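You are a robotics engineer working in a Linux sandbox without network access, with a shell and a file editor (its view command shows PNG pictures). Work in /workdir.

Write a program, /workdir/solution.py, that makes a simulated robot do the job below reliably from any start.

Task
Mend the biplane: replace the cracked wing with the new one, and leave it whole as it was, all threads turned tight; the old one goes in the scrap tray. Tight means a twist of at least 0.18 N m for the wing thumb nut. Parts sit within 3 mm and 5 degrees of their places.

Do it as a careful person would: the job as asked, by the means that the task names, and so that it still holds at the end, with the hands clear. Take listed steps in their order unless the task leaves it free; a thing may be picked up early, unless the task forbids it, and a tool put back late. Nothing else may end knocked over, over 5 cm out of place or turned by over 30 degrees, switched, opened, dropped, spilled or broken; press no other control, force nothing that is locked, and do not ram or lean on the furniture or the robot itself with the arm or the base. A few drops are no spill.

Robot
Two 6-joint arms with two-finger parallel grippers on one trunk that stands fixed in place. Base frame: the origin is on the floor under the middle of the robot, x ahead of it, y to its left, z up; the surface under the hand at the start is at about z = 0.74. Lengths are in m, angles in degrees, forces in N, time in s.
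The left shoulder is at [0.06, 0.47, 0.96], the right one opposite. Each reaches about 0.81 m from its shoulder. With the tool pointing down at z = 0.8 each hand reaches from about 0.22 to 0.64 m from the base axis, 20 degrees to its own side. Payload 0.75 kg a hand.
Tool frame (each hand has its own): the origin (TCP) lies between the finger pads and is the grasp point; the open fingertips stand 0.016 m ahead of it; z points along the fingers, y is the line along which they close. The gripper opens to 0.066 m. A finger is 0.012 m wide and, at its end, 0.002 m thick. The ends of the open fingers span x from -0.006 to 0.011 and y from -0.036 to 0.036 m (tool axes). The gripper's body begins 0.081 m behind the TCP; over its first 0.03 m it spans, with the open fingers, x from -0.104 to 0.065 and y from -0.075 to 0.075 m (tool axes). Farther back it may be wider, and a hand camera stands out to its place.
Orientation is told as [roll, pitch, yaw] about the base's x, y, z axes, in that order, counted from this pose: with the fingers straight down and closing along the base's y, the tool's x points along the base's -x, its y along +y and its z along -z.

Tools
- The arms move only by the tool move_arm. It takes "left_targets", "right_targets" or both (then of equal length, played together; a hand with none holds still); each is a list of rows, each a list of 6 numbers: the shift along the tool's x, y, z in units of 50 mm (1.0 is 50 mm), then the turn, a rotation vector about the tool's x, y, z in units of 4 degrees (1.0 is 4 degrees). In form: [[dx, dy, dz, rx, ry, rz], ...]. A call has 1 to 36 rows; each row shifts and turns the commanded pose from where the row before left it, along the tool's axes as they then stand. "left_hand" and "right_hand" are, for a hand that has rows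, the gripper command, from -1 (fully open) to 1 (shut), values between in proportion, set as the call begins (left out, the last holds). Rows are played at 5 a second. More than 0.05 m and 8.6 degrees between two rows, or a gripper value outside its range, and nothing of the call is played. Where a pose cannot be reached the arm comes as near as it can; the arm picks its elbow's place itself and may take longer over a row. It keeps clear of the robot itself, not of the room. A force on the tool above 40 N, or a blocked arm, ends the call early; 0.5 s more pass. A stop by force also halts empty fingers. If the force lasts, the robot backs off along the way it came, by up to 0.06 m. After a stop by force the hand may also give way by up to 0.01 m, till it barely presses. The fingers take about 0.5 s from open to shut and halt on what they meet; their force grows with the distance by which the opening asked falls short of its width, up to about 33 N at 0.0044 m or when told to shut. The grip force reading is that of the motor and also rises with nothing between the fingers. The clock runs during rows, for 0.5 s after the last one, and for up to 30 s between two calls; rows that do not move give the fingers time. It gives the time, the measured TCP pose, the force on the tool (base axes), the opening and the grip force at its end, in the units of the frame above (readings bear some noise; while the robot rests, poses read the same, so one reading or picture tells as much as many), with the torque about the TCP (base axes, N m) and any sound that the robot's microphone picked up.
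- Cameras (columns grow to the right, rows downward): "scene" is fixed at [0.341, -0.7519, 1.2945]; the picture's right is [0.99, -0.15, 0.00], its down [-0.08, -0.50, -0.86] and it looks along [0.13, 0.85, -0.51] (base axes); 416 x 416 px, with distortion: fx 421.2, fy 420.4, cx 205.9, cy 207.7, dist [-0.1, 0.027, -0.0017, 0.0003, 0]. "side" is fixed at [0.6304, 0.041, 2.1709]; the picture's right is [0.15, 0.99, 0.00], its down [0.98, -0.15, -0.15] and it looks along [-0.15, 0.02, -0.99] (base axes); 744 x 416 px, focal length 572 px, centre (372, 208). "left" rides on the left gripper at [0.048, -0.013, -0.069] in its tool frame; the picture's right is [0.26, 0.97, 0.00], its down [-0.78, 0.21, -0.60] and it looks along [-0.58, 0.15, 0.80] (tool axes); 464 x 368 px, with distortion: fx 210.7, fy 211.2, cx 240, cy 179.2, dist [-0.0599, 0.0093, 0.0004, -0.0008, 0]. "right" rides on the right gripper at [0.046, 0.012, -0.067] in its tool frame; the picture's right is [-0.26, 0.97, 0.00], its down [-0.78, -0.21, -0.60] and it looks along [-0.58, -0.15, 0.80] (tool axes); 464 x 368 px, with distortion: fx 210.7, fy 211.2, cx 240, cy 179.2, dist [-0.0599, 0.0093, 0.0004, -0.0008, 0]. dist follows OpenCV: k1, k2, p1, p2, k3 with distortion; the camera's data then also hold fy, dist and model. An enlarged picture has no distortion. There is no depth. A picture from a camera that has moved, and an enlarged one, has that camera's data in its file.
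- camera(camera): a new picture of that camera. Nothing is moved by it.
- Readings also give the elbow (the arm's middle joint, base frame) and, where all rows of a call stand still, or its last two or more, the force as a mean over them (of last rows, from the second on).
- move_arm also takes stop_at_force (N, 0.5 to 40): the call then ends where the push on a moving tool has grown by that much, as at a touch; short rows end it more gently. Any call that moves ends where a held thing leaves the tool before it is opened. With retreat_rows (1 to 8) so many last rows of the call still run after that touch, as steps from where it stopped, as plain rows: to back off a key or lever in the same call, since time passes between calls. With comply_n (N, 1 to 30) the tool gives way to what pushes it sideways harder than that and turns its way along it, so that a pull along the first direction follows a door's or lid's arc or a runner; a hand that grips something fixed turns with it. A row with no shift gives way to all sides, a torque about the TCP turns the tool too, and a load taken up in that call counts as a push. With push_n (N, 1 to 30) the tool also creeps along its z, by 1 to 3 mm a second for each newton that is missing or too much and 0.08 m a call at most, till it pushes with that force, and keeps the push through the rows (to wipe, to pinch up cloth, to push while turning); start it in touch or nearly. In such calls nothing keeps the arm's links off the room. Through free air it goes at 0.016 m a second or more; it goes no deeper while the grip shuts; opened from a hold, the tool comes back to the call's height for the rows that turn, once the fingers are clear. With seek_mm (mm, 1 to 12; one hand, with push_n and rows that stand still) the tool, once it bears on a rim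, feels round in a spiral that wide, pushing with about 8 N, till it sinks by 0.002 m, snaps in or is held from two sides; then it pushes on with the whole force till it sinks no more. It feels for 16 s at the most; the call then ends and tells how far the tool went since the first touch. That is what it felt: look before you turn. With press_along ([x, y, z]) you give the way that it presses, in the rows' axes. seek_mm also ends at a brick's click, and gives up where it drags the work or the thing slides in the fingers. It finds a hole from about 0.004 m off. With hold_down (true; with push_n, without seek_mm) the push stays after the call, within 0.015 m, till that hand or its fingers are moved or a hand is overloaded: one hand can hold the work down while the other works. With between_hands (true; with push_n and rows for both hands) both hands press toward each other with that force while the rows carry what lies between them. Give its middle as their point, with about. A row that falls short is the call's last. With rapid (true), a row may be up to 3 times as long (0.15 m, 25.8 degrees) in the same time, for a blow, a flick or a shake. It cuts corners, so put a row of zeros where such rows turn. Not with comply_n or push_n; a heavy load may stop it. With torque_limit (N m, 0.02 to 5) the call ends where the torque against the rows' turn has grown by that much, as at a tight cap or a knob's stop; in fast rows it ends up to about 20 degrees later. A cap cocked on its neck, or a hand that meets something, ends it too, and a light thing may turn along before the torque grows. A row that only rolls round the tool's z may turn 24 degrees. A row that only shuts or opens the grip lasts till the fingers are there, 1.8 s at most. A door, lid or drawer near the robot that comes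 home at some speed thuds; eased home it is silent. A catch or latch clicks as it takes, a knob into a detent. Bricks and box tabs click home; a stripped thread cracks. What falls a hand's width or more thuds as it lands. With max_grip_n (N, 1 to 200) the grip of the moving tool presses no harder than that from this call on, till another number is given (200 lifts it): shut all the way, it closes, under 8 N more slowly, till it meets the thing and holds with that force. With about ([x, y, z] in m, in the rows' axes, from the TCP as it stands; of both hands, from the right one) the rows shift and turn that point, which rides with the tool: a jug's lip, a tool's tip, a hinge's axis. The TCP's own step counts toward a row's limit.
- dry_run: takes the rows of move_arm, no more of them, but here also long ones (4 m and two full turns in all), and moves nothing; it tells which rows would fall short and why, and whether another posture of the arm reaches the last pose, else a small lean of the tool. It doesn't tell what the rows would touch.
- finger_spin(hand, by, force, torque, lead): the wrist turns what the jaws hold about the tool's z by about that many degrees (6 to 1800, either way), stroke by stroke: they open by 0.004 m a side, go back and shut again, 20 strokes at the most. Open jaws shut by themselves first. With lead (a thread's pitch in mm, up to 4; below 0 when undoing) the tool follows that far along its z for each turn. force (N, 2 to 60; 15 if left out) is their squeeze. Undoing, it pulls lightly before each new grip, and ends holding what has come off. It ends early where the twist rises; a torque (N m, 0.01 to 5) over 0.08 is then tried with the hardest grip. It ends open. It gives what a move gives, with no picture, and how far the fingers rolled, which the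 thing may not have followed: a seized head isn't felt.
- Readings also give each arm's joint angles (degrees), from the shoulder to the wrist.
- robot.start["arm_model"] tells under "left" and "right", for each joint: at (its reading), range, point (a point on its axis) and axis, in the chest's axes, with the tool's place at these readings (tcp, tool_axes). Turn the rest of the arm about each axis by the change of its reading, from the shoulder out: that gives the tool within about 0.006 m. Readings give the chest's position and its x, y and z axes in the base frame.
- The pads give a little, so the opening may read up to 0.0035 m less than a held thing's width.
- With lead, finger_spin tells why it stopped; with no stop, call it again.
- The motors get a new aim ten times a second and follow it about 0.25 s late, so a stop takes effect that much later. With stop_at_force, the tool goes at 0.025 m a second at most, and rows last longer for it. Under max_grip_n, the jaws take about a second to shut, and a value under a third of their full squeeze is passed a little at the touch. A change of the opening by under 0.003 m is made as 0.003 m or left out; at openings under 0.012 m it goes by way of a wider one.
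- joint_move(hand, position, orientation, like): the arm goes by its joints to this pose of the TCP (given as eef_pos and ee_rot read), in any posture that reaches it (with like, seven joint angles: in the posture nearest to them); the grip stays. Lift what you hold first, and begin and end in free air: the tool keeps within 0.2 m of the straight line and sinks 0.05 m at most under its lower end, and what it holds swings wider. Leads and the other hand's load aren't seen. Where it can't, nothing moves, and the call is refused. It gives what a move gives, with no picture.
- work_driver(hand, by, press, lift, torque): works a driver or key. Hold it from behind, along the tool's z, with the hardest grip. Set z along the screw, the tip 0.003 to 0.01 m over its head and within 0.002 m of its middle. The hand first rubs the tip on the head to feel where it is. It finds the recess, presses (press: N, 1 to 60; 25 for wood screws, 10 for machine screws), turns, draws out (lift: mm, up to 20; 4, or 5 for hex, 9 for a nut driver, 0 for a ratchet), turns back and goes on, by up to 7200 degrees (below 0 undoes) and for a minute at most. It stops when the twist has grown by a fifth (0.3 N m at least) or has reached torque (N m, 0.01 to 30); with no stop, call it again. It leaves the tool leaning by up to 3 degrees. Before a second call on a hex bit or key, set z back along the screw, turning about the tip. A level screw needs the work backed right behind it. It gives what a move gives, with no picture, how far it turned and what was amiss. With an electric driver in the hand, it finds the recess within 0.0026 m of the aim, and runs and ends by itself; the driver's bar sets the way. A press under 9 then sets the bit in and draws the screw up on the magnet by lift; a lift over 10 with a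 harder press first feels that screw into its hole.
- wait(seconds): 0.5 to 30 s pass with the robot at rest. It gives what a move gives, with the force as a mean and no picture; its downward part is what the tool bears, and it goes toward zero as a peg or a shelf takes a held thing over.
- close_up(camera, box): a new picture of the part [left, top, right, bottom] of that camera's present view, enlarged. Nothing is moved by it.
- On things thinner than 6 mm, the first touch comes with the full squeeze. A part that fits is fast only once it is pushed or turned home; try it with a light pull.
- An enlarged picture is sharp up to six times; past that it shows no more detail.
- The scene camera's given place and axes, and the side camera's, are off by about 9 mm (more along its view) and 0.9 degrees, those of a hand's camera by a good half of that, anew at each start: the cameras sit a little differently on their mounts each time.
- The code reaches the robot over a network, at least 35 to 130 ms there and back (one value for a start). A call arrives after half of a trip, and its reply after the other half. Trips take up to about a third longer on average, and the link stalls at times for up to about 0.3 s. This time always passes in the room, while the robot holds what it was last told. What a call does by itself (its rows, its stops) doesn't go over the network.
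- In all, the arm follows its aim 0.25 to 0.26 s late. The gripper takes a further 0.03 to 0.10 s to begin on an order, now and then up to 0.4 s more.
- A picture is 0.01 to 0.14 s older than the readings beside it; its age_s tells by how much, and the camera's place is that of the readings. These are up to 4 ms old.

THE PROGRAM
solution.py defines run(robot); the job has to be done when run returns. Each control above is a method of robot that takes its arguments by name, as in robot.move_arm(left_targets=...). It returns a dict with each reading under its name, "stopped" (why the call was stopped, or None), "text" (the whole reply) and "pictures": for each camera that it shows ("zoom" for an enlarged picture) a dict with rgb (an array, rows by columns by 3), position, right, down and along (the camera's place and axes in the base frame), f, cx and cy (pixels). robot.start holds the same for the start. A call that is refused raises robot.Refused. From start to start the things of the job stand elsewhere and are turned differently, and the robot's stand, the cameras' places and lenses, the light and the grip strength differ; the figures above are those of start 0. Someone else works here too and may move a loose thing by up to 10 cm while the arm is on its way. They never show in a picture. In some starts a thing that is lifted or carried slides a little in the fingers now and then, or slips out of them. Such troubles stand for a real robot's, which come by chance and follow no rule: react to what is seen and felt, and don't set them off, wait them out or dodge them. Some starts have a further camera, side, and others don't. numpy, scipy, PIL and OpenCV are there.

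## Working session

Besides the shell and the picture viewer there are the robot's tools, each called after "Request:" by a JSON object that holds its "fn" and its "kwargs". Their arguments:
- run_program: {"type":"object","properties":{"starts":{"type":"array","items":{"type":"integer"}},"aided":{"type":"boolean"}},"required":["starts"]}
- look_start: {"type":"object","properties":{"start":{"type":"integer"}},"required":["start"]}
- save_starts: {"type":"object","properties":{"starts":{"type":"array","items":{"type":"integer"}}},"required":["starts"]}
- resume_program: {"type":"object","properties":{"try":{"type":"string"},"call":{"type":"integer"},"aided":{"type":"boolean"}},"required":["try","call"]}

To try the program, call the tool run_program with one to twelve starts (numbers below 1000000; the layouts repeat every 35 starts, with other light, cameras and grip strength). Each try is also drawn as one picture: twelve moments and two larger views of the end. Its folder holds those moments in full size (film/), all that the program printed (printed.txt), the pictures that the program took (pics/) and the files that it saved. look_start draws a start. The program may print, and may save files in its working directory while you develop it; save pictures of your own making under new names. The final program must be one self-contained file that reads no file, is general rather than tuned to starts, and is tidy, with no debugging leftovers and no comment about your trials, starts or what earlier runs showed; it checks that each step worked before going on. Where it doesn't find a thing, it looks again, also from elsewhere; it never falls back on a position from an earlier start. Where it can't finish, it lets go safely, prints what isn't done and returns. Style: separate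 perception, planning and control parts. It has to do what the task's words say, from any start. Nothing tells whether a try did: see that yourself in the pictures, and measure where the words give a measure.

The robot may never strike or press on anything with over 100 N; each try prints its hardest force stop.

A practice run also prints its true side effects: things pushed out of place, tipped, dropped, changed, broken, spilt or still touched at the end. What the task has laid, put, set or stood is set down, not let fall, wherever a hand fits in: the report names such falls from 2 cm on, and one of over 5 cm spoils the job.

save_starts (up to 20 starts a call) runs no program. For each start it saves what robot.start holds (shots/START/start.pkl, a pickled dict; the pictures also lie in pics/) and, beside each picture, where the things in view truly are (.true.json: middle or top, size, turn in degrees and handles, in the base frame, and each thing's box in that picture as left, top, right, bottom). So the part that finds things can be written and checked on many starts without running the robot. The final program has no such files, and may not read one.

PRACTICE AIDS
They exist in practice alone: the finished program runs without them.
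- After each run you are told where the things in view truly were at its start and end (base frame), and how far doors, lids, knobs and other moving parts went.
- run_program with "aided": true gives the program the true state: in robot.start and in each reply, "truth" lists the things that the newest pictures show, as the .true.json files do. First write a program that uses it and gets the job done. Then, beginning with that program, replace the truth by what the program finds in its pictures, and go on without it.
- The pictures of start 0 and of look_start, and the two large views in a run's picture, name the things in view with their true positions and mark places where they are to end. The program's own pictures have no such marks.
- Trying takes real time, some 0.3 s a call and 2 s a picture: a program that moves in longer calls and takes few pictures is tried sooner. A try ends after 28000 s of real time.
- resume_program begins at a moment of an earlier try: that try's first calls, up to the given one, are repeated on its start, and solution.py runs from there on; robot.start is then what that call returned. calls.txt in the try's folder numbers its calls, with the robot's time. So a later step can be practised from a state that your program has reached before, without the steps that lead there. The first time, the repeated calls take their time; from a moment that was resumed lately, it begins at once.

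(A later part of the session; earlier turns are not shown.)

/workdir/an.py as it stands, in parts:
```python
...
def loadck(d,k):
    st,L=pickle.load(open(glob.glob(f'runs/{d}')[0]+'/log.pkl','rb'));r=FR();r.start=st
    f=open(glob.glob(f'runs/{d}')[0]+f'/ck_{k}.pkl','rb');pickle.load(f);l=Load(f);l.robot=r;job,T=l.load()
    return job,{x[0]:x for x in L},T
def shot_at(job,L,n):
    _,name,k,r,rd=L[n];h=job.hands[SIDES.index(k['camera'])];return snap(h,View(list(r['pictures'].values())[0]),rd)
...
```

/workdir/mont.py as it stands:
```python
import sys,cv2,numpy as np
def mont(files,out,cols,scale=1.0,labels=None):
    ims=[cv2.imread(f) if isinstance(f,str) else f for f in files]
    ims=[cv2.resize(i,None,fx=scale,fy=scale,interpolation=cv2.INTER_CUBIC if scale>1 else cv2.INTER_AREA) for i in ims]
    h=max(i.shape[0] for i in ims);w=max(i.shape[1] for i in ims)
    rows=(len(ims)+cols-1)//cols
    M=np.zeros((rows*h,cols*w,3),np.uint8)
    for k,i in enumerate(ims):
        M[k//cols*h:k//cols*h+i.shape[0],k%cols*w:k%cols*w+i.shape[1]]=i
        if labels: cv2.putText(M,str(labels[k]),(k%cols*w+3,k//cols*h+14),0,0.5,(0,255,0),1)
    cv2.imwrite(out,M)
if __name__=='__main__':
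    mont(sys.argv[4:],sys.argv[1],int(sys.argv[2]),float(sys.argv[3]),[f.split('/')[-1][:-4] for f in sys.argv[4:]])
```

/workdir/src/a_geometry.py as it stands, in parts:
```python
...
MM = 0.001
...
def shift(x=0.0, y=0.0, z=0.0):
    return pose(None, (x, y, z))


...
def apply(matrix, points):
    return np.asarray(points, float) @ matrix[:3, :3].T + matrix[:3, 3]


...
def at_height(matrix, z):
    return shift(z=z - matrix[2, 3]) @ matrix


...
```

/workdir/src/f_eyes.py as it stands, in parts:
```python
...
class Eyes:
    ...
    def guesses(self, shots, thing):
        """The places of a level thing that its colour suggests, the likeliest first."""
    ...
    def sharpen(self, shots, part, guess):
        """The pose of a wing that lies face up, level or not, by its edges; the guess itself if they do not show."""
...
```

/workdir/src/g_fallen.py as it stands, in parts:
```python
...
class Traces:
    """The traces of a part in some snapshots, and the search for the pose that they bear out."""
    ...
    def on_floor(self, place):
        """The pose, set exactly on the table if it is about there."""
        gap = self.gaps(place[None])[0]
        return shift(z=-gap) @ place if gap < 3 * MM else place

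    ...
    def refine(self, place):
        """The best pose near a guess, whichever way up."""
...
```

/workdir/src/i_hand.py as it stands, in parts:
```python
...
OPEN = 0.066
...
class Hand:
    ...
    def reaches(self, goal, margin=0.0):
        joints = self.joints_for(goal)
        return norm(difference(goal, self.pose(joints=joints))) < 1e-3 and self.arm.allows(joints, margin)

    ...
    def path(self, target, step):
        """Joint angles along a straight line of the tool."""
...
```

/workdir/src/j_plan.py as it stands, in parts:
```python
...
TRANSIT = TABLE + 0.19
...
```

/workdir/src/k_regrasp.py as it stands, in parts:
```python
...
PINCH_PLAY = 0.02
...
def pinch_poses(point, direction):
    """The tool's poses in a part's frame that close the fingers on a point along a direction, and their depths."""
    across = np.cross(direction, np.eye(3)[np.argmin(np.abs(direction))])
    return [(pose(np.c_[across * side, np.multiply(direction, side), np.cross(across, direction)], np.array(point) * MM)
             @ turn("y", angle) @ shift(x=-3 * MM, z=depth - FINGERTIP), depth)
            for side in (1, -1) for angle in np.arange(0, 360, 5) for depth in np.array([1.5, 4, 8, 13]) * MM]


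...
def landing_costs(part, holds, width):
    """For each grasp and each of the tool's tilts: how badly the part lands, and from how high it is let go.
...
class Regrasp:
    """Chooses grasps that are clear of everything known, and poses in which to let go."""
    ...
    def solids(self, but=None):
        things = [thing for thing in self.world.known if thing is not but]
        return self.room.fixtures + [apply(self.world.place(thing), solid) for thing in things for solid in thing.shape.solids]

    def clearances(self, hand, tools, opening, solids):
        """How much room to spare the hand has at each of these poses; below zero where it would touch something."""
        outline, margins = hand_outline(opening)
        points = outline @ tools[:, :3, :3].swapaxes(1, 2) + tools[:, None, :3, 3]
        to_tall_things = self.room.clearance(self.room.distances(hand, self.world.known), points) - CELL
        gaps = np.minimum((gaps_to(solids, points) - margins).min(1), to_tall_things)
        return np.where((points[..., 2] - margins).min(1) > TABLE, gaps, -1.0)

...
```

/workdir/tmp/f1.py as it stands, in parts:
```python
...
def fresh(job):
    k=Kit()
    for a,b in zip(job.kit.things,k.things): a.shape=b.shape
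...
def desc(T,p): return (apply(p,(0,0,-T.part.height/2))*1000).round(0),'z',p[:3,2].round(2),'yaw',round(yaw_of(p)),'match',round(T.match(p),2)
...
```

```bash
cd /workdir && cat src/z_dev.py; cat blob.py; cat tmp/f1.py; cat src/g_fallen.py
```

```text
import pickle, sys, time, io, zlib, base64
np.set_printoptions(precision=2, suppress=True, linewidth=200)
S6=np.array([1000,1000,1000,57.3,57.3,57.3])
LOG = []; BASE=[0]; TRUTH = {}; FIRST=[0]; LAST=[99]; AIDED=[False]; BLOB=None
OUT = open('out.txt', 'w')
COUNT=[0];CAP=[99]
def trace(*a):
    print(len(LOG)+BASE[0], *a, file=OUT, flush=True)
    COUNT[0]+=a[0]=='SETBACK'
    if COUNT[0]>CAP[0] or CAP[0]<99 and len(LOG)>850: CAP[0]=99;raise RuntimeError('practice cap')
_call = Link.call
def _logged(self, name, **k):
    r = _call(self, name, **k)
    keep = dict(r) if name in('camera','close_up') else {a:b for a,b in r.items() if a!='pictures'}
    LOG.append((len(LOG) + 1+BASE[0], name, k, keep, {a: b for a, b in self.readings.items() if a != 'pictures'}))
    for t in r.get('truth') or []:
        if 'centre' in t: TRUTH[t['name']] = t
    x=extra(r) if name=='move_arm' else ''
    if any(w in x.lower() for w in('sound','heard','thud','click','crack')): trace('TEXT',x)
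    return r
Link.call = _logged
NAMES={'biplane':'biplane fuselage','cabin':'red cabin block','thumb nut':'wing thumb nut'}
def truth(name):
    t = TRUTH[NAMES.get(name,name)]; return flat(t['centre'][0], t['centre'][1], t['foot_top_z'][1], t['yaw'])
def extra(r):
    return ' | '.join(l for l in r['text'].split('\n') if not l.startswith(('left_', 'right_', 'chest', 'time', 'left joints', 'right joints')))
def tt(*names): trace('   truth',[(n,TRUTH[n]['centre'],TRUTH[n]['yaw'],TRUTH[n]['tilt']) for n in names or TRUTH if n in TRUTH])
def probe(hand,part,tag):
    if not AIDED[0]: return
    hand.link.picture(hand.side)
    t=TRUTH.get(NAMES.get(part.name,part.name));f=TRUTH.get('biplane fuselage')
    if t and f:
        F=flat(*f['centre'],f['yaw']);d=apply(inverse(F),t['centre'])*1000-(0,-33.6,0)
        trace('PROBE',tag,part.name,'off',d[:2].round(1),'z',t['foot_top_z'],'yaw',wrap(t['yaw']-f['yaw'],180),'tilt',t['tilt'],'plane',f['centre'],f['yaw'],f['tilt'])
class Dump(pickle.Pickler):
    def persistent_id(self,o):
        if isinstance(o,type) and globals().get(o.__name__) is o and o.__module__==Job.__module__: return o.__name__
        if o is self.robot: return 'robot'
        if isinstance(o,dict) and 'rgb' in o: return 'none'
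class Load(pickle.Unpickler):
    def persistent_load(self,n): return self.robot if n=='robot' else None if n=='none' else globals()[n]
def skip(job,number,name):
    if number<FIRST[0] or number>LAST[0]: return True
    trace('=====',number,name,'t',job.link.readings['time'])
    save(job,number,number)
    return False
def report_found(job,thing):
    p=job.world.place(thing);t=TRUTH.get(NAMES.get(thing.name,thing.name),{})
    trace('FOUND',thing.name,p[:3,3]*1000,round(yaw_of(p)),round(tilt_of(p)),'truth',[t.get(k) for k in('centre','yaw','tilt','foot_top_z')])
def report_guess(s,T,p):
    t=TRUTH.get(NAMES.get(T.part.name,T.part.name),{})
    trace('GUESS',T.part.name,'centre',(apply(p,(0,0,-T.part.height/2))*1000).round(),'yaw',round(yaw_of(p)),'tilt',round(np.degrees(np.arccos(np.clip(p[2,2],-1,1)))),'match',round(float(T.match(p)),2),'truth',[t.get(k) for k in('centre','yaw','tilt')])
    save(JOB[0],f'g{len(LOG)+BASE[0]}',99)
JOB=[None]
def save(job,tag,number):
    f=open(f'ck_{tag}.pkl','wb');pickle.dump((len(LOG)+BASE[0],number),f);d=Dump(f);d.robot=job.link.robot;d.dump((job,TRUTH));f.close()
def run(robot):
    AIDED[0]='truth' in robot.start
    for t in robot.start.get('truth', []):
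        if 'centre' in t: TRUTH[t['name']] = t
    try:
        if BLOB:
            f=io.BytesIO(zlib.decompress(base64.b64decode(BLOB)));BASE[0],FIRST[0]=pickle.load(f);l=Load(f);l.robot=robot;job,T=l.load();job.link.readings=robot.start
            for k,v in T.items(): TRUTH.setdefault(k,v)
        else: job=Job(robot)
        JOB[0]=job
        if BLOB:
            for a,b in zip(job.kit.things,Kit().things): a.shape=b.shape;a.floors=getattr(b,'floors',None)
            job.salvage=Salvage(job.handler)
            for h in job.hands: h.load_width=h.load.width if h.load else 0.0
        experiment(job)
    except Exception:
        import traceback; trace(traceback.format_exc()); print('EXC',traceback.format_exc().split('\n')[-2])
    finally: pickle.dump((robot.start, LOG), open('log.pkl', 'wb'))
import sys,pickle,base64,zlib,glob
f=glob.glob(f'runs/{sys.argv[1]}*/ck_{sys.argv[2]}.pkl')[0]
open('blob.txt','w').write('BLOB=%r\n'%base64.b64encode(zlib.compress(open(f,'rb').read())).decode());print(f,'call',pickle.load(open(f,'rb')))
import sys,time; sys.path.insert(0,'.')
from an import *
def fresh(job):
    k=Kit()
    for a,b in zip(job.kit.things,k.things): a.shape=b.shape
def panel(T,place,size=300):
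    ims=[]
    for v,cam,ev,_ in T.views:
        e=np.dstack([ev<-.1,ev>.1,ev>.1]).astype(np.uint8)*np.array([90,255,255],np.uint8)
        im=bgr(v);P=inverse(cam)@place
        for s in T.part.shape.solids:
            u=v.project(apply(P,s));h=cv2.convexHull((u*16).astype(np.int32))
            cv2.polylines(e,[h],True,(255,0,255),1,cv2.LINE_AA,4)
        u=v.project(apply(P,[(0,0,0),(0,0,.02)])).astype(int);cv2.line(e,tuple(u[0]),tuple(u[1]),(0,255,0),1)
        U=v.project(apply(P,np.vstack(T.part.shape.solids)));c=(U.min(0)+U.max(0))/2;r=np.ptp(U,axis=0).max()*.9
        M=np.array([[size/2/r,0,size/2-c[0]*size/2/r],[0,size/2/r,size/2-c[1]*size/2/r]])
        ims+=[cv2.warpAffine(x,M,(size,size)) for x in (im,e)]
    ims=ims[:6]
    while len(ims)<6: ims.append(ims[0]*0)
    return np.hstack(ims)
def desc(T,p): return (apply(p,(0,0,-T.part.height/2))*1000).round(0),'z',p[:3,2].round(2),'yaw',round(yaw_of(p)),'match',round(T.match(p),2)
NAMES={'biplane':'biplane fuselage','cabin':'red cabin block','thumb nut':'wing thumb nut'}
def gcase(run,n,part):
    job,L,Tr=loadck(run,f'g{n}');fresh(job);part=getattr(job.kit,part)
    calls=[];k=n
    while len(calls)<3:
        if L[k][1]=='close_up': calls.append(k);k-=1
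        elif L[k][1]=='camera': calls.append(k)
        k-=1
    shots=[shot_at(job,L,c) for c in calls[::-1]]
    t=time.time();T=Traces(part,job.world,shots);G=T.guesses();p=T.refine(G[0])
    tr=Tr.get(NAMES.get(part.name,part.name),{})
    print(run,n,*desc(T,p),'truth',[tr.get(k) for k in('centre','yaw','tilt')],'t',round(time.time()-t,1));return panel(T,p,230)
if __name__=='__main__':
    cv2.imwrite('tmp/a.png',np.vstack([gcase(a.split(':')[0]+'*',int(a.split(':')[1]),a.split(':')[2]) for a in sys.argv[1:]]))
# =============================================================================
# Perception: a part that may lie any way up, by its paint in several snapshots
# =============================================================================

RESTING = Rotation.create_group("O").as_matrix()
HALO, REST_BONUS = 1.4, 0.08


def paint_evidence(shot, part, world):
    """For each pixel: 1 for the part's paint that no known thing accounts for, -1 for no such paint, 0 if in doubt."""
    view, labels = shot.view, classify(shot.view, darkest=0.25)
    hue, saturation, light = tones(view)
    is_brass = isinstance(part.shape, Nut)
    glaring = (part.shape.paint == "yellow") & (hue > 0.38) & (saturation > -0.12) & (light > 1.1)
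    shaded = is_brass & (saturation > 0.25) & (hue > -0.03) & (light > 0.48)
    painted = glaring | (labels == PAINTS[part.shape.paint])
    solids = {thing: [apply(world.seen_in(shot, thing), solid) for solid in thing.shape.solids] for thing in world.known}
    alike = view.covered_by([solids[thing][0] for thing in solids if thing.shape.paint == part.shape.paint])
    evidence = np.where(painted, ~alike, np.where(shaded, 0.45, -1.0) * ~view.covered_by(sum(solids.values(), [])))
    if is_brass and (alike & painted).sum() > 200:
        brassy = saturation - hue > np.median((saturation - hue)[alike & painted]) + 0.06
        evidence[alike & painted] = np.where(morph(brassy & painted, cv2.MORPH_OPEN, 3), 1.0, -0.3)[alike & painted]
    paper = morph(morph(labels == PALE, cv2.MORPH_OPEN, 3), cv2.MORPH_CLOSE, 0.15 * view.focal[0])
    evidence[paper & painted | view.covered_by(shot.own_solids())] = 0.0
    return np.pad(cv2.GaussianBlur(evidence.astype(np.float32), (0, 0), 0.7)[1:-1, 1:-1], 1)


class Traces:
    """The traces of a part in some snapshots, and the search for the pose that they bear out."""

    def __init__(self, part, world, shots=()):
        self.part, self.world, self.skin, self.views = part, world, part.shape.skin, []
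        self.random, self.corners = np.random.default_rng(0), np.vstack(part.shape.solids)
        self.rests = np.array([Rotation.align_vectors([(0, 0, 1)], [up])[0].as_matrix() for up in part.shape.rests])
        paint = self.skin[self.skin[:, 6] > 0]
        self.middle = np.average(paint[:, :3], 0, paint[:, 6])
        spread = np.var(paint[:, :3], 0)
        self.radii = np.sqrt(spread.sum() - spread)
        for shot in shots:
            self.add(shot)

    def add(self, shot, weight=1.0):
        self.views.append((shot.view, shot.camera(), paint_evidence(shot, self.part, self.world), weight))

    def sample(self, poses, views, skin, scale=1.0):
        """For each pose and each sample of the skin in each view: the area that it takes up, and the evidence there."""
        areas, values = [], []
        for view, camera, evidence, weight in views:
            placed = (inverse(camera) @ poses).astype(np.float32)
            turned = placed[:, :3, :3].swapaxes(1, 2)
            points = (self.middle + scale * (skin[:, :3] - self.middle)).astype(np.float32) @ turned + placed[:, None, :3, 3]
            facing = np.maximum(-((skin[:, 3:6].astype(np.float32) @ turned) * points).sum(-1), 0.0)
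            areas.append(weight * scale ** 2 * skin[:, 6] * facing / np.linalg.norm(points, axis=-1))
            values.append(evidence[view.indices(view.project(points))])
        return np.hstack(areas), np.hstack(values)

    def scores(self, poses, views, stride=1):
        """The paint that each pose covers, less the bare ground that it covers and the paint just round it."""
        paint = self.skin[self.skin[:, 6] > 0][::stride]
        areas, values = self.sample(poses, views, self.skin[::stride])
        halo_areas, halo_values = self.sample(poses, views, paint[::2], HALO)
        beyond = 2 * (halo_areas * np.maximum(halo_values, 0)).sum(1) - (np.maximum(areas, 0) * np.maximum(values, 0)).sum(1)
        gaps = self.gaps(poses)
        oddness = np.clip((abs(gaps) - 3 * MM) / 0.02, 0.0, np.where(gaps > 0, 0.04, np.inf))
        return stride * ((areas * values).sum(1) - 0.7 * beyond - abs(areas).sum(1) * oddness)

    def gaps(self, poses):
        """How far the part is above the table at each pose."""
        return (poses[:, 2, :3] @ self.corners.T).min(1) + poses[:, 2, 3] - TABLE

    def on_floor(self, place):
        """The pose, set exactly on the table if it is about there."""
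        gap = self.gaps(place[None])[0]
        return shift(z=-gap) @ place if gap < 3 * MM else place

    def at_rest(self, poses):
        """Whether the part is tilted as on a level surface at each pose."""
        return (poses[:, 2, :3] @ self.rests[:, 2].T).max(1) > 1 - 1e-9

    def votes(self, poses):
        """The scores of poses when each view may shift them a little, as the views' errors differ."""
        return sum(self.climb(poses, [view], [0.8 * MM] * 4, budget=24 * len(poses))[1] for view in self.views)

    def match(self, place):
        """How much of the part's outline is borne out at a pose, from 0 to 1."""
        areas, values = self.sample(place[None], self.views, self.skin[self.skin[:, 6] > 0])
        return self.votes(place[None])[0] / ((areas * (0.3 + 0.7 * abs(values))).sum() + 1e-9)

    def seeds(self, count):
        """Poses, level or not, that put some point of the part on some patch of its paint."""
        points = []
        for view, camera, evidence, _ in self.views:
            _, patches, sizes, _ = cv2.connectedComponentsWithStats(morph(evidence > 0.5, cv2.MORPH_OPEN, 2).astype(np.uint8))
            rays = view.rays()[patches > 0] @ camera[:3, :3].T
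            if len(rays):
                chances = sizes[patches[patches > 0], cv2.CC_STAT_AREA] ** -0.5
                rays = self.random.choice(rays, count // len(self.views), p=chances / chances.sum())
                drops = camera[2, 3] - TABLE - 0.14 * self.random.random(len(rays)) ** 2
                points += list((camera[:3, 3] - rays * (drops / np.minimum(rays[:, 2], -0.05))[:, None])[rays[:, 2] < -0.35])
        count = len(points)
        yaws = Rotation.from_rotvec(np.outer(self.random.uniform(-np.pi, np.pi, count), (0, 0, 1)))
        slants = Rotation.from_rotvec(self.random.normal(size=(count, 3)) * self.random.choice([0.0, 0.3], (count, 1)))
        poses = np.tile(np.eye(4), (count, 1, 1))
        poses[:, :3, :3] = (slants * yaws).as_matrix() @ self.random.choice(RESTING, count)
        anchors = (self.middle + self.random.choice(self.skin[:, :3], count)) / 2
        poses[:, :3, 3] = np.array(points) - np.einsum("nij,nj->ni", poses[:, :3, :3], anchors)
        return poses

    def climb(self, poses, views, steps, stride=1, budget=300, keep_rest=True):
        """Better the poses by chance steps of these sizes; gives each one's last pose and score."""
        poses, scores = poses.copy(), self.scores(poses, views, stride)
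        tries = max(budget // len(poses), 4)
        ups, level = poses[:, 2, :3].repeat(tries, 0), self.at_rest(poses).repeat(tries) & keep_rest
        for step in steps:
            moves = self.random.normal(size=(len(poses) * tries, 6)) * step * (self.random.random((len(poses) * tries, 6)) < 0.6)
            motions = np.tile(np.eye(4), (len(moves), 1, 1))
            turns = np.where(level[:, None], ups * moves[:, 5:] / (abs(ups) @ self.radii)[:, None], moves[:, 3:] / self.radii)
            motions[:, :3, :3] = Rotation.from_rotvec(turns).as_matrix()
            motions[:, :3, 3] = moves[:, :3] + self.middle - motions[:, :3, :3] @ self.middle
            trials = (poses.repeat(tries, 0) @ motions).reshape(len(poses), tries, 4, 4)
            results = self.scores(trials.reshape(-1, 4, 4), views, stride).reshape(len(poses), tries)
            better = results.max(1) > scores
            poses[better], scores[better] = trials[better, results.argmax(1)[better]], results.max(1)[better]
        return poses, scores

    def guesses(self):
        """The likeliest poses of the part, each at another place."""
        if not any((evidence > 0.5).sum() > 20 for _, _, evidence, _ in self.views):
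            return []
        poses = self.seeds(8000)
        scores, size = self.scores(poses, self.views, 5), self.radii.max()
        for count, steps in ((150, [0.3 * size] * 5), (40, [0.15 * size] * 6), (12, np.geomspace(0.1 * size, MM, 10))):
            poses, scores = self.climb(poses[np.argsort(-scores)[:count]], self.views, steps, 3, keep_rest=False)
        found = []
        for place in poses[np.argsort(-scores)]:
            if all(norm(apply(place, self.middle) - apply(other, self.middle)) > 0.05 for other in found):
                found.append(place)
        return found

    def turned(self, place, rotations):
        return np.array([place @ shift(*self.middle) @ pose(rotation) @ shift(*-self.middle) for rotation in rotations])

    def polish(self, place):
        """The best pose close to this one."""
        poses, scores = self.climb(np.array([place] * 3), self.views, np.geomspace(2 * MM, 0.3 * MM, 10), budget=120)
        return poses[np.argmax(scores)]

    def laid_down(self, place, rest):
        """The best pose near a guess at which the part rests this way up: on the table, or at the guess's height."""
        poses = np.array([turn("z", yaw) @ pose(rest) @ shift(*-self.middle) for yaw in np.arange(0, 360, 10).repeat(2)])
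        poses[:, :3, 3] += apply(place, self.middle)
        poses[::2, 2, 3] -= self.gaps(poses[::2])
        size = self.radii.max()
        poses, scores = self.climb(poses, self.views, [0.15 * size] * 3, 3)
        poses, scores = self.climb(poses[np.argsort(-scores)[:6]], self.views, np.geomspace(0.15 * size, MM, 8), 2, 150)
        return self.polish(poses[np.argmax(scores)])

    def edge_share(self, place):
        """The share of the part's edges that show where this pose has them, give or take each view's error."""
        shares = []
        for view, camera, _, _ in self.views:
            view.screens = []
            guess = search_edges(view, self.part.shape, inverse(camera) @ place, grid(4 * MM, MM), self.part.shape.fine_yaws(), MM)
            shares.append(fit_edges(view, self.part.shape, guess, FREE_SPREAD, reaches=(6, 4, 2.5, 2, 2)).share)
        return np.mean(shares)

    def certainty(self, place):
        """How well paint and edges together bear out a pose; about 1 for a true one."""
        return self.match(place) + 0.7 * (self.edge_share(place) - 0.4)

    def refine(self, place):
        """The best pose near a guess, whichever way up."""
        steps = np.geomspace(0.2 * self.radii.max(), MM, 10)
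        poses, scores = self.climb(self.turned(place, RESTING), self.views, steps, 3, keep_rest=False)
        leaning = [self.polish(option) for option in self.turned(self.polish(poses[np.argmax(scores)]), [np.eye(3), TOOL_DOWN])]
        poses = np.array([self.laid_down(leaning[0], rest) for rest in self.rests] + leaning)
        votes = self.votes(poses)
        votes = votes / abs(votes).max() + REST_BONUS * self.at_rest(poses)
        if isinstance(self.part.shape, Nut):
            faces = np.array([self.edge_share(option) for option in poses[:2]])
            votes[:2] = votes[:2].max() + faces - faces.max()
            trace("faces", np.array(faces))  #DEV
        trace("refine", self.part.name, votes, self.gaps(poses) * 1000)  #DEV
        best = self.on_floor(poses[np.argmax(votes)])
        return self.turned(best, [TOOL_DOWN])[0] if self.part.shape.reversible and best[2, 2] < -1e-6 else best
```

```bash
cd /workdir && cat src/i_hand.py src/h_arm.py src/j_plan.py
```

```text
class Setback(Exception):
    """A step did not work."""


class Lost(Setback):
    """A thing is not where it was last seen."""

    def __init__(self, thing, last_place, why="is not where it was last seen"):
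        super().__init__(f"the {thing.name} {why}")
        self.thing, self.last_place = thing, last_place


class Dropped(Lost):
    """A part has left the fingers, and it is not known how it lies."""

    def __init__(self, part, last_place, why="slipped out of the fingers"):
        super().__init__(part, last_place, why)


class DeadEnd(Setback):
    """A search or a remedy has failed in spite of many tries."""


class Link:
    """The connection to the robot; keeps the newest readings."""

    def __init__(self, robot):
        self.robot, self.start, self.readings = robot, robot.start, robot.start

    def call(self, name, **arguments):
        try:
            reply = getattr(self.robot, name)(**arguments)
        except self.robot.Refused as refusal:
            raise Setback(f"the robot refused {name}: {refusal}")
        if "left_eef_pos" in reply:
            self.readings = reply
        return reply

    def picture(self, camera, box=None):
        if box is None:
            return View(self.call("camera", camera=camera)["pictures"][camera])
        return View(self.call("close_up", camera=camera, box=[int(side) for side in box])["pictures"]["zoom"])


MOST_ROWS, ROW_SHIFT, ROW_TURN = 36, 0.049, np.radians(8.5)
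ROW_UNITS = np.array([0.05] * 3 + [np.radians(4.0)] * 3)
STILL = np.zeros(6)
OPEN = 0.066

# How far each joint trails its aim: by friction when it turns, and under the arm's weight.
FRICTION = np.radians([0.1, 0.8, 0.43, 0.13, 0.17, 0.16])
SAG_SHOULDER, SAG_ELBOW = np.radians([-0.76, -0.62, -0.27]), np.radians([0.0, -0.48, 0.0])
JOINT_STIFFNESS, WRIST_STIFFNESS = 220.0, 0.175  # N m a radian, N m a degree
TAP = np.array([0.0025, 0.0025, 0.006])


class Hand:
    """Moves one tool to true poses, through the errors of its readings and the friction of its joints."""

    def __init__(self, link, world, side):
        self.link, self.world, self.side = link, world, side
        self.arm = Kinematics(link.start, side)
        self.sign = np.sign(self.arm.shoulder[1])
        self.load, self.load_pose, self.load_width = None, None, 0.0
        self._joints = (None, None)
        self.aim = self.command(self.joints())
        view = View(link.start["pictures"][side])
        self.mount = find_mount(view, self.reading("width"), inverse(self.read_pose()) @ view.given)

    def reading(self, name):
        return self.link.readings[f"{self.side}_{name}"]

    def read_pose(self):
        rotation = Rotation.from_euler("xyz", self.reading("ee_rot"), degrees=True).as_matrix()
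        return pose(rotation @ TOOL_DOWN, self.reading("eef_pos"))

    def joints(self):
        if self._joints[0] is not self.link.readings:
            seed = np.radians(self.reading("joint angles"))[JOINTS]
            self._joints = (self.link.readings, self.arm.inverse(self.read_pose(), seed))
        return self._joints[1]

    def pose(self, errors=None, joints=None):
        """Where the tool truly is, as far as is known."""
        errors = self.world.arm_errors(self.side) if errors is None else errors
        joints = self.joints() if joints is None else joints
        return self.arm.forward(joints + errors[:6]) @ from_vector(errors[6:])

    def wrist_roll(self, goal=None):
        """How far the wrist is rolled about the tool's z, now or at a pose."""
        joints = self.joints() if goal is None else self.joints_for(goal)
        return float(np.degrees(joints[5]) * self.arm.roll_sign)

    def miss(self, goal):
        return difference(goal, self.pose())

    def joints_for(self, goal):
        """The joint readings at which the tool truly has this pose."""
        errors = self.world.arm_errors(self.side)
        return self.arm.posture(goal @ inverse(from_vector(errors[6:]))) - errors[:6]

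    def reaches(self, goal, margin=0.0):
        joints = self.joints_for(goal)
        return norm(difference(goal, self.pose(joints=joints))) < 1e-3 and self.arm.allows(joints, margin)

    def keeps_off_robot(self, goals):
        """Whether the arm keeps clear of the robot itself on its way through these poses."""
        postures = list(np.linspace(self.joints(), self.joints_for(goals[0]), 10)) + [self.joints_for(goal) for goal in goals[1:]]
        aims = [self.aim] + [self.command(joints) for joints in postures]
        rows = [(to_vector(inverse(a) @ b) / ROW_UNITS).tolist() for a, b in zip(aims, aims[1:])]
        return "would meet" not in self.link.call("dry_run", **{f"{self.side}_targets": rows})["text"]

    def radius(self, point):
        return norm((point - self.arm.shoulder)[:2])

    def outward(self, point):
        """The level direction from the shoulder to a point."""
        return turn("z", bearing(point - self.arm.shoulder))[:3, 0]

    def aside(self, distance):
        """The sideways shift of the tool after which its camera sees past a load to what was under it."""
        return shift(y=-distance * np.sign(self.mount[1, 3]))

    def within_reach(self, goal):
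        """The pose, drawn toward the shoulder as far as it takes to reach it."""
        for distance in np.arange(0.0, 0.3, 0.01):
            nearer = shift(*-distance * self.outward(goal[:3, 3])) @ goal
            if self.reaches(nearer, margin=0.5):
                return nearer
        return goal

    def follow(self, aims):
        """Take the aim through these poses; tells whether it got to the last."""
        rows, last = [], self.aim
        for aim in aims:
            start, step = last, to_vector(inverse(last) @ aim)
            parts = int(max(norm(step[:3]) / ROW_SHIFT, norm(step[3:]) / ROW_TURN)) + 1
            for k in range(1, parts + 1):
                following = start @ from_vector(step * k / parts)
                rows.append(to_vector(inverse(last) @ following))
                last = following
        return self.play(rows)

    def play(self, rows, **options):
        """Play rows of shifts and rotation vectors; tells whether they ran to their end."""
        for first in range(0, len(rows), MOST_ROWS):
            batch = np.array(rows[first:first + MOST_ROWS])
            reply = self.link.call("move_arm", **{f"{self.side}_targets": (batch / ROW_UNITS).tolist()}, **options)
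            for row in batch:
                self.aim = self.aim @ from_vector(row)
            cut_short = bool(reply["stopped"]) or "out of reach" in reply["text"]
            if cut_short:
                trace("CUT", extra(reply))  #DEV
                self.aim = self.command(self.joints()) @ turn("z", self.twist() / WRIST_STIFFNESS * bool(self.load))
            if self.load and self.reading("width") < max(self.load_width - 8 * MM, 1.5 * MM):
                part, self.load = self.load, None
                raise Dropped(part, self.pose() @ self.load_pose)
            if cut_short:
                return False
        return True

    def command(self, joints, directions=0.0):
        """The aim that brings the joints to these angles when they turn in these directions."""
        levers = np.sin(np.cumsum(joints[[1, 2, 4]]))
        sag = np.array([0, SAG_SHOULDER @ levers, SAG_ELBOW @ levers, 0, 0, 0])
        return self.arm.forward(joints + sag + FRICTION * directions)

    def correct_aim(self, shortfall):
        """The arm's own aim wanders from the sum of the rows; take it to lag by these joint angles."""
        self.aim = self.arm.forward(self.arm.inverse(self.aim, self.joints()) - shortfall)

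    def path(self, target, step):
        """Joint angles along a straight line of the tool."""
        start = self.joints()
        ends = [self.arm.forward(joints)[:3, 3] for joints in (start, target)]
        turns = [self.arm.forward(start + (target - start) * t) for t in np.linspace(0, 1, 5)]
        angle = sum(norm(difference(a, b)[3:]) for a, b in zip(turns, turns[1:]))
        count = int(max(norm(ends[1] - ends[0]) / step, angle / np.radians(7.5))) + 1
        path = []
        for t in np.arange(count + 1) / count:
            blend = start + (target - start) * t
            path.append(self.arm.inverse(pose(self.arm.forward(blend)[:3, :3], ends[0] * (1 - t) + ends[1] * t), blend))
        return path

    def glide(self, goal, step, learning):
        """Go straight to a pose, putting this share of what it misses down to the aim; tells whether it got near."""
        if not self.reaches(goal):
            raise Setback(f"the {self.side} hand does not reach {goal[:3, 3].round(3)}")
        path = self.path(self.joints_for(goal), step)
        directions = [np.clip((b - a) * (len(path) - 1) / np.radians(0.15), -1, 1) for a, b in zip(path, path[1:])]
        aims = [self.command(joints, way) for joints, way in zip(path[1:], directions)]
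        arrived = self.follow(aims + [aims[-1], self.command(path[-1])]) and norm(self.miss(goal)[:3]) < 0.02
        trace("move", self.side, goal[:3, 3] * 1000, self.miss(goal) * S6, self.reading("ft_force"))  #DEV
        if arrived:
            self.correct_aim(learning * abs(directions[-1]) * np.clip(path[-1] - self.joints(), -0.03, 0.03))
        return arrived

    def move(self, goal, step=0.03, learning=0.3):
        """Go to a pose through free air."""
        if not self.glide(goal, step, learning):
            raise Setback(f"the {self.side} hand was held up on its way")

    def ease(self, goal, step=0.005):
        """Go slowly toward a pose, as far as what the tool or its load meets will let it."""
        self.glide(goal, step, learning=0.0)

    def rise(self, height):
        """Go straight up into free air, where the tool can only be off because the aim has wandered."""
        goal = self.within_reach(at_height(self.pose(), height))
        if self.pose()[2, 3] < height - 0.01 and not self.glide(goal, 0.03, 0.3):
            self.aim = self.command(self.joints())
            self.move(goal)

    def travel(self, goal, height):
        """Go to a pose, or as near as the arm reaches, by way of this height unless it is close by."""
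        way = self.miss(goal)
        if norm(way[:2]) + 0.1 * norm(way[3:]) > 0.025:
            self.rise(height)
            if goal[2, 3] < height - 0.01:
                self.move(self.within_reach(at_height(goal, height)), step=0.045)
        self.move(self.within_reach(goal))

    def servo(self, goal, tolerance, rise=MM, twist=1.0, tries=12, point=(0.0, 0.0, 0.0)):
        """Tap the arm through its joints' friction till this point of the tool is where it belongs.

        The tool's pose comes from the function `goal`. Tells whether it got there.
        """
        axes = turn("z", bearing(self.pose()[:3, 3] - self.arm.shoulder))[:3, :3]
        limits = np.array([tolerance, tolerance, rise])
        strength, before, moves = np.ones(3), None, 0
        for count in range(tries + 3):
            error = (apply(goal(), point) - apply(self.pose(), point)) @ axes
            twisted = moves < 3 and abs(self.miss(goal())[3:]).max() > np.radians(twist)
            off = abs(error) > limits
            far = (abs(error) > limits + 2 * MM).any()
            if count >= tries + 2 * far or far and moves == 4 or not (off.any() or twisted):
                break
            if twisted or far:
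                self.move(goal(), learning=0.5)
                before, moves = None, moves + 1
                continue
            if before is not None:
                progress = np.where(abs(before) > limits, 1 - error / (before + 1e-9), 1.0)
                strength *= np.where(progress < 0.3, 1.25, np.where(progress > 1.5, 0.75, 1.0))
                self.aim = shift(*(axes @ (-0.3 * error * (progress < 0.3)))) @ self.aim
            tap = off * np.sign(error) * np.minimum((TAP + 0.5 * abs(error)) * strength, 3 * TAP)
            centre = shift(*(axes @ (off * error))) @ self.command(self.joints())
            self.follow([shift(*(axes @ tap)) @ centre, centre])
            before = error
        trace("servo FAILED" if off.any() else "servo", count, moves, error * 1000, np.degrees(self.miss(goal())[3:]))  #DEV
        return not off.any()

    def before_dip(self, goal, hover):
        """A pose about this far above the goal, as near the present height as may be, from which a dip ends there."""
        depth = np.clip(self.pose()[2, 3] - goal[2, 3], hover - MM, hover + MM)
        joints = self.joints_for(goal)
        joints[1] += depth / self.arm.forward(joints, True)[1][2, 1]
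        return self.pose(joints=joints)

    def dip(self, depth):
        """Sink by the shoulder alone, which keeps the tool from straying sideways; it gives way to what it meets."""
        joints = self.joints()
        shoulder = np.eye(6)[1]
        angle = -depth / self.arm.forward(joints, True)[1][2, 1]
        aims = [self.command(joints + shoulder * angle * t, shoulder * np.sign(angle)) for t in (0.0, 0.25, 0.5, 0.75, 1.0, 1.0)]
        self.follow(aims)

    def press(self, joints, force):
        """Lean straight down with about this force, from the posture of these joint angles; the wrist keeps its roll."""
        per_newton = -self.arm.forward(joints, True)[1][2] * (0, 1, 1, 0, 0, 0) / JOINT_STIFFNESS
        end = self.arm.inverse(self.command(joints), joints) + force * per_newton
        for _ in range(2):
            start = self.arm.inverse(self.aim, self.joints())
            end[5] = start[5]
            self.follow([self.arm.forward(start + (end - start) * t) for t in (1 / 3, 2 / 3, 1)])
            lacking = force - self.push()
            if abs(lacking) < 4.5:
                return
            trace("PRESS", force, self.push(), self.reading("ft_force"))  #DEV
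            self.correct_aim(0.6 * lacking * per_newton)

    def push(self):
        """How hard the tool presses down, less the shoulder's friction, which also reads as an outward force."""
        force = np.array(self.reading("ft_force"))
        return force[2] - 0.3 * force @ self.outward(self.pose()[:3, 3])

    def roll(self, degrees, rate=23.5, **options):
        """Turn the tool about its own axis, by `rate` degrees a row; tells whether it turned all the way."""
        count = int(abs(degrees) / rate) + 1
        return self.play([[0, 0, 0, 0, 0, np.radians(degrees / count)]] * count, **options)

    def twist(self):
        """The torque with which the wrist rolls the tool, by its motor."""
        return -float(np.dot(self.reading("torque"), self.read_pose()[:3, 2]))

    def grip(self, part, place, width=None):
        """Shut the fingers on a part that has this pose."""
        self.load_width = width or part.width
        self.set_grip(0.0)
        if abs(self.reading("width") - self.load_width) > 4 * MM:
            self.set_grip(min(self.load_width + 0.024, OPEN))
            raise Setback(f"the fingers did not close on the {part.name}")
        self.load, self.load_pose = part, inverse(self.pose()) @ place

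    def let_go(self, width=OPEN):
        self.load = None
        self.set_grip(width)

    def set_grip(self, width):
        self.play([STILL], **{f"{self.side}_hand": float(np.clip(1 - 2 * width / OPEN, -1, 1))})


# =============================================================================
# Control: kinematics and motion of one hand
# =============================================================================

JOINTS = [0, 1, 3, 4, 5, 6]
STRAIGHT_ELBOW = np.radians(14.0)


class Kinematics:
    """Forward and inverse kinematics of one arm, from the model that the robot gives."""

    def __init__(self, start, side):
        model = start["arm_model"][side]
        chest = pose(orthonormal(np.array(start["chest axes"], float).T), start["chest position"])
        self.at = np.radians(model["at"])[JOINTS]
        self.limits = np.radians(model["range"])[JOINTS]
        self.points = apply(chest, np.array(model["point"])[JOINTS])
        axes = np.array(model["axis"])[JOINTS] @ chest[:3, :3].T
        self.axes = axes / np.linalg.norm(axes, axis=1)[:, None]
        self.tool = chest @ pose(orthonormal(np.array(model["tool_axes"]).T), model["tcp"])
        self.shoulder = self.points[1]
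        self.roll_sign = np.sign(self.axes[5] @ self.tool[:3, 2])
        self.hand_length = norm(self.tool[:3, 3] - self.points[4])

    def forward(self, joints, with_jacobian=False):
        chain, axes, points = np.eye(4), [], []
        for axis, point, angle in zip(self.axes, self.points, joints - self.at):
            axes.append(chain[:3, :3] @ axis)
            points.append(apply(chain, point))
            rotation = cv2.Rodrigues(axis * angle)[0]
            chain = chain @ pose(rotation, point - rotation @ point)
        tool = chain @ self.tool
        if not with_jacobian:
            return tool
        return tool, np.vstack([np.cross(axes, tool[:3, 3] - np.array(points)).T, np.transpose(axes)])

    def inverse(self, goal, seed):
        joints = np.array(seed, float)
        for _ in range(40):
            tool, jacobian = self.forward(joints, True)
            error = difference(goal, tool)
            if abs(error).max() < 2e-6:
                break
            step = np.linalg.solve(jacobian.T @ jacobian + 1e-6 * np.eye(6), jacobian.T @ error)
            joints += step * min(1.0, 0.4 / abs(step).max())
            joints[2] = max(joints[2], STRAIGHT_ELBOW)
        return joints

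    def posture(self, goal):
        """The elbow-up joint angles for a pose, with the wrist bent its usual way."""
        wrist = goal[:3, 3] - self.hand_length * goal[:3, 2] - self.shoulder
        base = np.arctan2(wrist[1], wrist[0]) * np.sign(self.axes[0, 2])
        seed = np.r_[base, np.radians([25.0, 80.0, 0.0, 75.0, 0.0])]
        tool = self.forward(seed)
        seed[5] = np.radians(yaw_of(inverse(tool) @ goal)) * self.roll_sign
        joints = self.inverse(goal, seed)
        joints[3:] = wrap(joints[3:], 2 * np.pi)
        if joints[4] < 0:
            joints[3:] = wrap(joints[3:] * (1, -1, 1) + (np.pi, 0, np.pi), 2 * np.pi)
        return self.inverse(goal, joints)

    def allows(self, joints, margin=0.0):
        slack = np.radians(1.0 + margin)
        inside = (joints > self.limits[:, 0] + slack).all() and (joints < self.limits[:, 1] - slack).all()
        return bool(inside and joints[2] > STRAIGHT_ELBOW + 4 * slack)


# =============================================================================
# Planning: grasps, and room on the table
# =============================================================================

FINGERTIP = 16 * MM
TRANSIT = TABLE + 0.19
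EASY_REACH = 0.548


def lattice(x, y, z):
    """Points, in metres, that cover a level rectangle given in millimetres."""
    xs, ys = (np.linspace(low, high, int((high - low) / 20) + 2) for low, high in (x, y))
    return np.array([(a, b, z) for a in xs for b in ys]) * MM


FINGERTIPS = lattice((-6, 11), (-38, 38), 16)
HAND_POINTS = np.vstack([FINGERTIPS, lattice((-25, 20), (-62, 62), -8), lattice((-104, 70), (-75, 75), -58)])


def grasp(part, flip=0.0, lean=0.0, depth=None):
    """The tool's pose in a part's frame, with the fingertips kept off what it lies on."""
    floor = max([z for z in part.floors if z < part.level - part.height + 2 * MM], default=TABLE)
    depth = min(depth or part.depth, part.level - floor - MM) - 6 * MM * abs(np.sin(np.radians(lean)))
    return turn("z", flip) @ down(part.aside, 0, -depth, 0, lean) @ shift(z=-FINGERTIP)


def turns_of(shape):
    return np.arange(0.0, 360.0, min(shape.symmetry, 180.0))


class Room:
    """What stands on the table, and the spots that are kept for parts."""

    LEVELS = np.array([0.0, 0.031, 0.05, 0.12])

    def __init__(self, world):
        self.world, self.heights, self.spots, self.fixtures = world, {}, {}, []

    @staticmethod
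    def mark(heights, corners):
        cells = np.rint((corners[:, :2] - CELLS[0, 0]) / CELL).astype(np.int32)
        covered = np.zeros(heights.shape, np.uint8)
        cv2.fillConvexPoly(covered, cv2.convexHull(np.ascontiguousarray(cells[:, ::-1])), 1)
        np.maximum(heights, covered * (corners[:, 2].max() - TABLE), out=heights)

    def distances(self, hand, but, on_bare_table=False):
        """For each level, how far each cell is from anything that stands higher, as this hand has seen the table."""
        heights = self.heights[hand] * (on_bare_table | (self.heights[hand] > self.LEVELS[-1]))
        places = {thing: self.world.place(thing) for thing in self.world.known}
        for thing, place in list(places.items()) + list(self.spots.items()) * on_bare_table:
            if thing not in but:
                for solid in thing.shape.solids:
                    self.mark(heights, apply(place, solid))
                if on_bare_table and isinstance(thing, Part) and not thing.carrier:
                    self.mark(heights, apply(place, lattice((-45, 45), (-45, 45), 0)))
        return CELL * np.array([cv2.distanceTransform((heights <= level).astype(np.uint8), cv2.DIST_L2, 5) for level in self.LEVELS])

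    def clearance(self, distances, points):
        cells = np.clip(np.rint((points[..., :2] - CELLS[0, 0]) / CELL).astype(int), 0, np.array(CELLS.shape[:2]) - 1)
        levels = np.maximum(np.searchsorted(self.LEVELS, points[..., 2] - TABLE - 5 * MM) - 1, 0)
        return distances[levels, cells[..., 0], cells[..., 1]].min(-1)

    def comfort(self, hand, tool, distances, lift=0.0):
        """How well a hand can work at this pose, and rise from it; the more the better."""
        if not (hand.reaches(tool, margin=1.0) and hand.reaches(shift(z=lift) @ tool, margin=0.5)):
            return -np.inf
        roll = abs(hand.wrist_roll(tool))
        stretch = hand.radius(tool[:3, 3] - hand.arm.hand_length * tool[:3, 2])
        room = min(self.clearance(distances, apply(tool, HAND_POINTS)), 0.02)
        return 10 * room - 3 * max(stretch - 0.52, 0) - 0.001 * max(roll - 90, 0) - 0.02 * max(roll - 160, 0)

    def best_tool(self, hand, tools, but, lift=0.0):
        distances = self.distances(hand, but)
        scores = [self.comfort(hand, tool, distances, lift) for tool in tools]
        if max(scores) == -np.inf:
            raise Setback(f"the {hand.side} hand does not reach {tools[0][:3, 3].round(3)}")
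        return int(np.argmax(scores))

    def choose_grasp(self, hand, part, seats):
        """The grasp that suits where the part is, and one of the poses that it is to have on the stud."""
        place = self.world.place(part)
        distances = self.distances(hand, [thing for thing in self.world.known if thing is part or thing.carrier or thing is part.carrier])
        lift = TRANSIT - part.seat
        for leans in ((0,), (12, -12, 24, -24)):
            options = [grasp(part, flip, lean) for flip in turns_of(part.shape) for lean in leans]
            scores = [self.comfort(hand, place @ option, distances, lift if part.carrier else 0.025)
                      + max([self.comfort(hand, seat @ option, distances, lift) for seat in seats], default=0.0)
                      for option in options]
            if max(scores) > -np.inf:
                return options[int(np.argmax(scores))]
        raise Setback(f"the {part.name} is out of reach")

    def free_spot(self, hand, part, lying, hold, near, pull=0.02, ample=0.04):
        """A pose of a part on the table, shifted and turned from `lying`, with room for it and for the hand."""
        distances = self.distances(hand, [part], on_bare_table=True)
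        cells = CELLS[::2, ::2].reshape(-1, 2)
        cells = cells[distances[0, ::2, ::2].ravel() > 0.02]
        offsets = cells - hand.arm.shoulder[:2]
        radii, bearings = np.linalg.norm(offsets, axis=1), np.degrees(np.arctan2(offsets[:, 1], offsets[:, 0]))
        costs = 0.1 * np.maximum(abs(radii - 0.41) - 0.08, 0) + pull * np.linalg.norm(cells - near[:2], axis=1)
        footprint = apply(lying, np.vstack([part.shape.skin[::5, :3], *part.shape.solids])) * (1, 1, 0) + (0, 0, TABLE)
        body = np.vstack([footprint, apply(lying @ hold, HAND_POINTS)])
        options = []
        for yaw in np.arange(-180, 180, 15):
            usable = np.flatnonzero((abs(radii - 0.41) < 0.13) & (abs(wrap(yaw - bearings)) < 95))
            gaps = self.clearance(distances, apply(turn("z", yaw), body) + np.pad(cells[usable], ((0, 0), (0, 1)))[:, None])
            scores = np.where(gaps > 0.01, np.minimum(gaps, ample) - costs[usable], -np.inf)
            options += [(scores[k], yaw, *cells[usable[k]]) for k in np.argsort(-scores)[:40:8] if scores[k] > -np.inf]
        for _, yaw, x, y in sorted(options, reverse=True):
            spot = flat(x, y, 0.0, yaw) @ lying
            way = at_height(spot @ hold, TRANSIT), spot @ hold
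            if all(hand.reaches(tool, margin=2.0) for tool in way) and (tilt_of(way[0]) < 1 or hand.keeps_off_robot(way)):
                trace("spot", part.name, spot[:3, 3] * 1000, yaw, round(_, 3))  #DEV
                return spot
        return None

    def reserve(self, hand, part, near):
        """Keep a spot on which to set a part down."""
        spot = self.free_spot(hand, part, shift(z=TABLE + part.height), grasp(part), near)
        if spot is None:
            raise Setback(f"there is no room on the table for the {part.name}")
        self.spots[part] = spot
```

```bash
cd /workdir && cat an.py | head -40; cat > tmp/r1.py <<'EOF'
import sys,time; sys.path.insert(0,'.'); sys.path.insert(0,'tmp')
from an import *
from f1 import *
run,n='050*',int(sys.argv[1])
job,L,Tr=loadck(run,f'g{n}');fresh(job);part=job.kit.new_wing
calls=[k for k in range(n,0,-1) if k in L and L[k][1]=='camera'][:3]
shots=[shot_at(job,L,c) for c in calls[::-1]]
T=Traces(part,job.world,shots);G=T.guesses();p=T.refine(G[0]);print(desc(T,p))
p=T.on_floor(job.handler.eyes.sharpen(shots,part,p));print(desc(T,p),T.gaps(p[None]))
hand=job.hands[0];print(hand.side)
P=Regrasp(job.room)
others, own = P.solids(), [apply(p, solid) for solid in part.shape.solids]
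for point, direction, width in part.shape.pinches[:5]:
    holds, depths = map(np.array, zip(*pinch_poses(point, direction)))
    leans = np.degrees(np.arccos(np.clip(-(p @ holds)[:, 2, 2], -1, 1)))
    holds, depths, leans, opening = holds[leans < 56], depths[leans < 56], leans[leans < 56], width * MM + PINCH_PLAY
    g=[P.clearances(hand, p @ holds, opening, others + own),P.clearances(hand, p @ holds @ shift(z=-0.025), opening, others),P.clearances(hand, p @ holds @ shift(z=-0.06), OPEN, others)]
    gaps=np.min(g,0);lc=landing_costs(part, holds, width * MM)[0].min(1)
    ok=(gaps>0)&np.isfinite(lc)
    R=[[hand.reaches(t,margin=2.5) for t in (at_height(p @ h @ shift(z=-0.06), TRANSIT), p @ h @ shift(z=-0.06), p @ h)] for h in holds[ok]]
    print(point,len(holds),[int((x>0).sum()) for x in g],np.isfinite(lc).sum(),ok.sum(),np.sum(R,0), np.all(R,1).sum() if R else 0)
EOF
python3 tmp/r1.py 285; grep -n 'dry_run' runs/050_start100/calls.txt | head
```

```text
import pickle,sys,glob,os,numpy as np
src=''.join(open(f).read() for f in sorted(glob.glob('src/[a-y]_*.py')))
exec(compile(src,'all','exec'))
np.set_printoptions(precision=3, suppress=True, linewidth=200)
from mont import mont
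S6=np.array([1000,1000,1000,57.3,57.3,57.3])
def bgr(v): return v.rgb[...,::-1].astype(np.uint8).copy()
def draw(v,items,k=2,crop=None):
    im=cv2.resize(bgr(v),None,fx=k,fy=k,interpolation=cv2.INTER_CUBIC)
    for shape,placed,screens in items:
        if screens is not None: v.screens=screens
        E=shape.edges(inverse(placed)[:3,3]);P=apply(placed,E[:,:3]);sh=v.shows(P);px,nm,fo=find_edges(v,E,placed,2,.7);U=v.project(P)
        ok=fo&(abs(((U-px)*nm).sum(1))<.8)
        for u,s,o in zip(U,sh,ok): cv2.circle(im,(int((u[0]+.5)*k),int((u[1]+.5)*k)),1,(255,0,255) if not s else (0,255,0) if o else (0,0,255),-1)
    return im if crop is None else im[crop[1]*k:crop[3]*k,crop[0]*k:crop[2]*k]
def trace(*a):
    if VERBOSE[0]: print(*a)
VERBOSE=[True]
def extra(r): return ''
class FR: pass
def loadrun(d):
    st,L=pickle.load(open(glob.glob(f'runs/{d}')[0]+'/log.pkl','rb')); r=FR(); r.start=st
    T={}
    for x in [st]+[l[3] for l in L]:
        for t in x.get('truth') or []:
            if 'centre' in t: T.setdefault(t['name'],t)
    return Link(r),L,T
def tpose(t): return flat(t['centre'][0], t['centre'][1], t['foot_top_z'][1], t['yaw'])
def pics(L): return [(n,k['camera'],View(r['pictures'][k['camera']]),rd) for n,name,k,r,rd in L if name=='camera']
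def snap(h,v,rd):
    h.link.readings=rd;h.link.picture=lambda c,b=None:v;return Snapshot(h)
import io
class Load(pickle.Unpickler):
    def persistent_load(self,n): return self.robot if n=='robot' else None if n=='none' else globals()[n]
def loadck(d,k):
    st,L=pickle.load(open(glob.glob(f'runs/{d}')[0]+'/log.pkl','rb'));r=FR();r.start=st
    f=open(glob.glob(f'runs/{d}')[0]+f'/ck_{k}.pkl','rb');pickle.load(f);l=Load(f);l.robot=r;job,T=l.load()
    return job,{x[0]:x for x in L},T
def shot_at(job,L,n):
    _,name,k,r,rd=L[n];h=job.hands[SIDES.index(k['camera'])];return snap(h,View(list(r['pictures'].values())[0]),rd)
refine new wing [0.909 0.347 0.996 1.   ] [14.277 -2.855 -0.98  -1.065]
(array([590., 241., 757.]), 'z', array([0.14, 0.06, 0.99]), 'yaw', -122, 'match', np.float64(0.89))
sharpen 258 [-2.388 -0.403  0.965  2.976  3.323 -0.882]
(array([588., 240., 757.]), 'z', array([0.19, 0.  , 0.98]), 'yaw', -122, 'match', np.float64(0.88)) [0.]
left
(0, 0, -3) 176 [70, 162, 174] 176 70 [0 0 0] 0
(28, 0, -3) 176 [138, 163, 174] 176 138 [0 0 0] 0
(-28, 0, -3) 176 [66, 155, 173] 176 66 [0 0 0] 0
(80, 0, -3) 176 [122, 160, 163] 176 122 [0 0 0] 0
(-80, 0, -3) 176 [10, 146, 170] 176 10 [0 0 0] 0
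```

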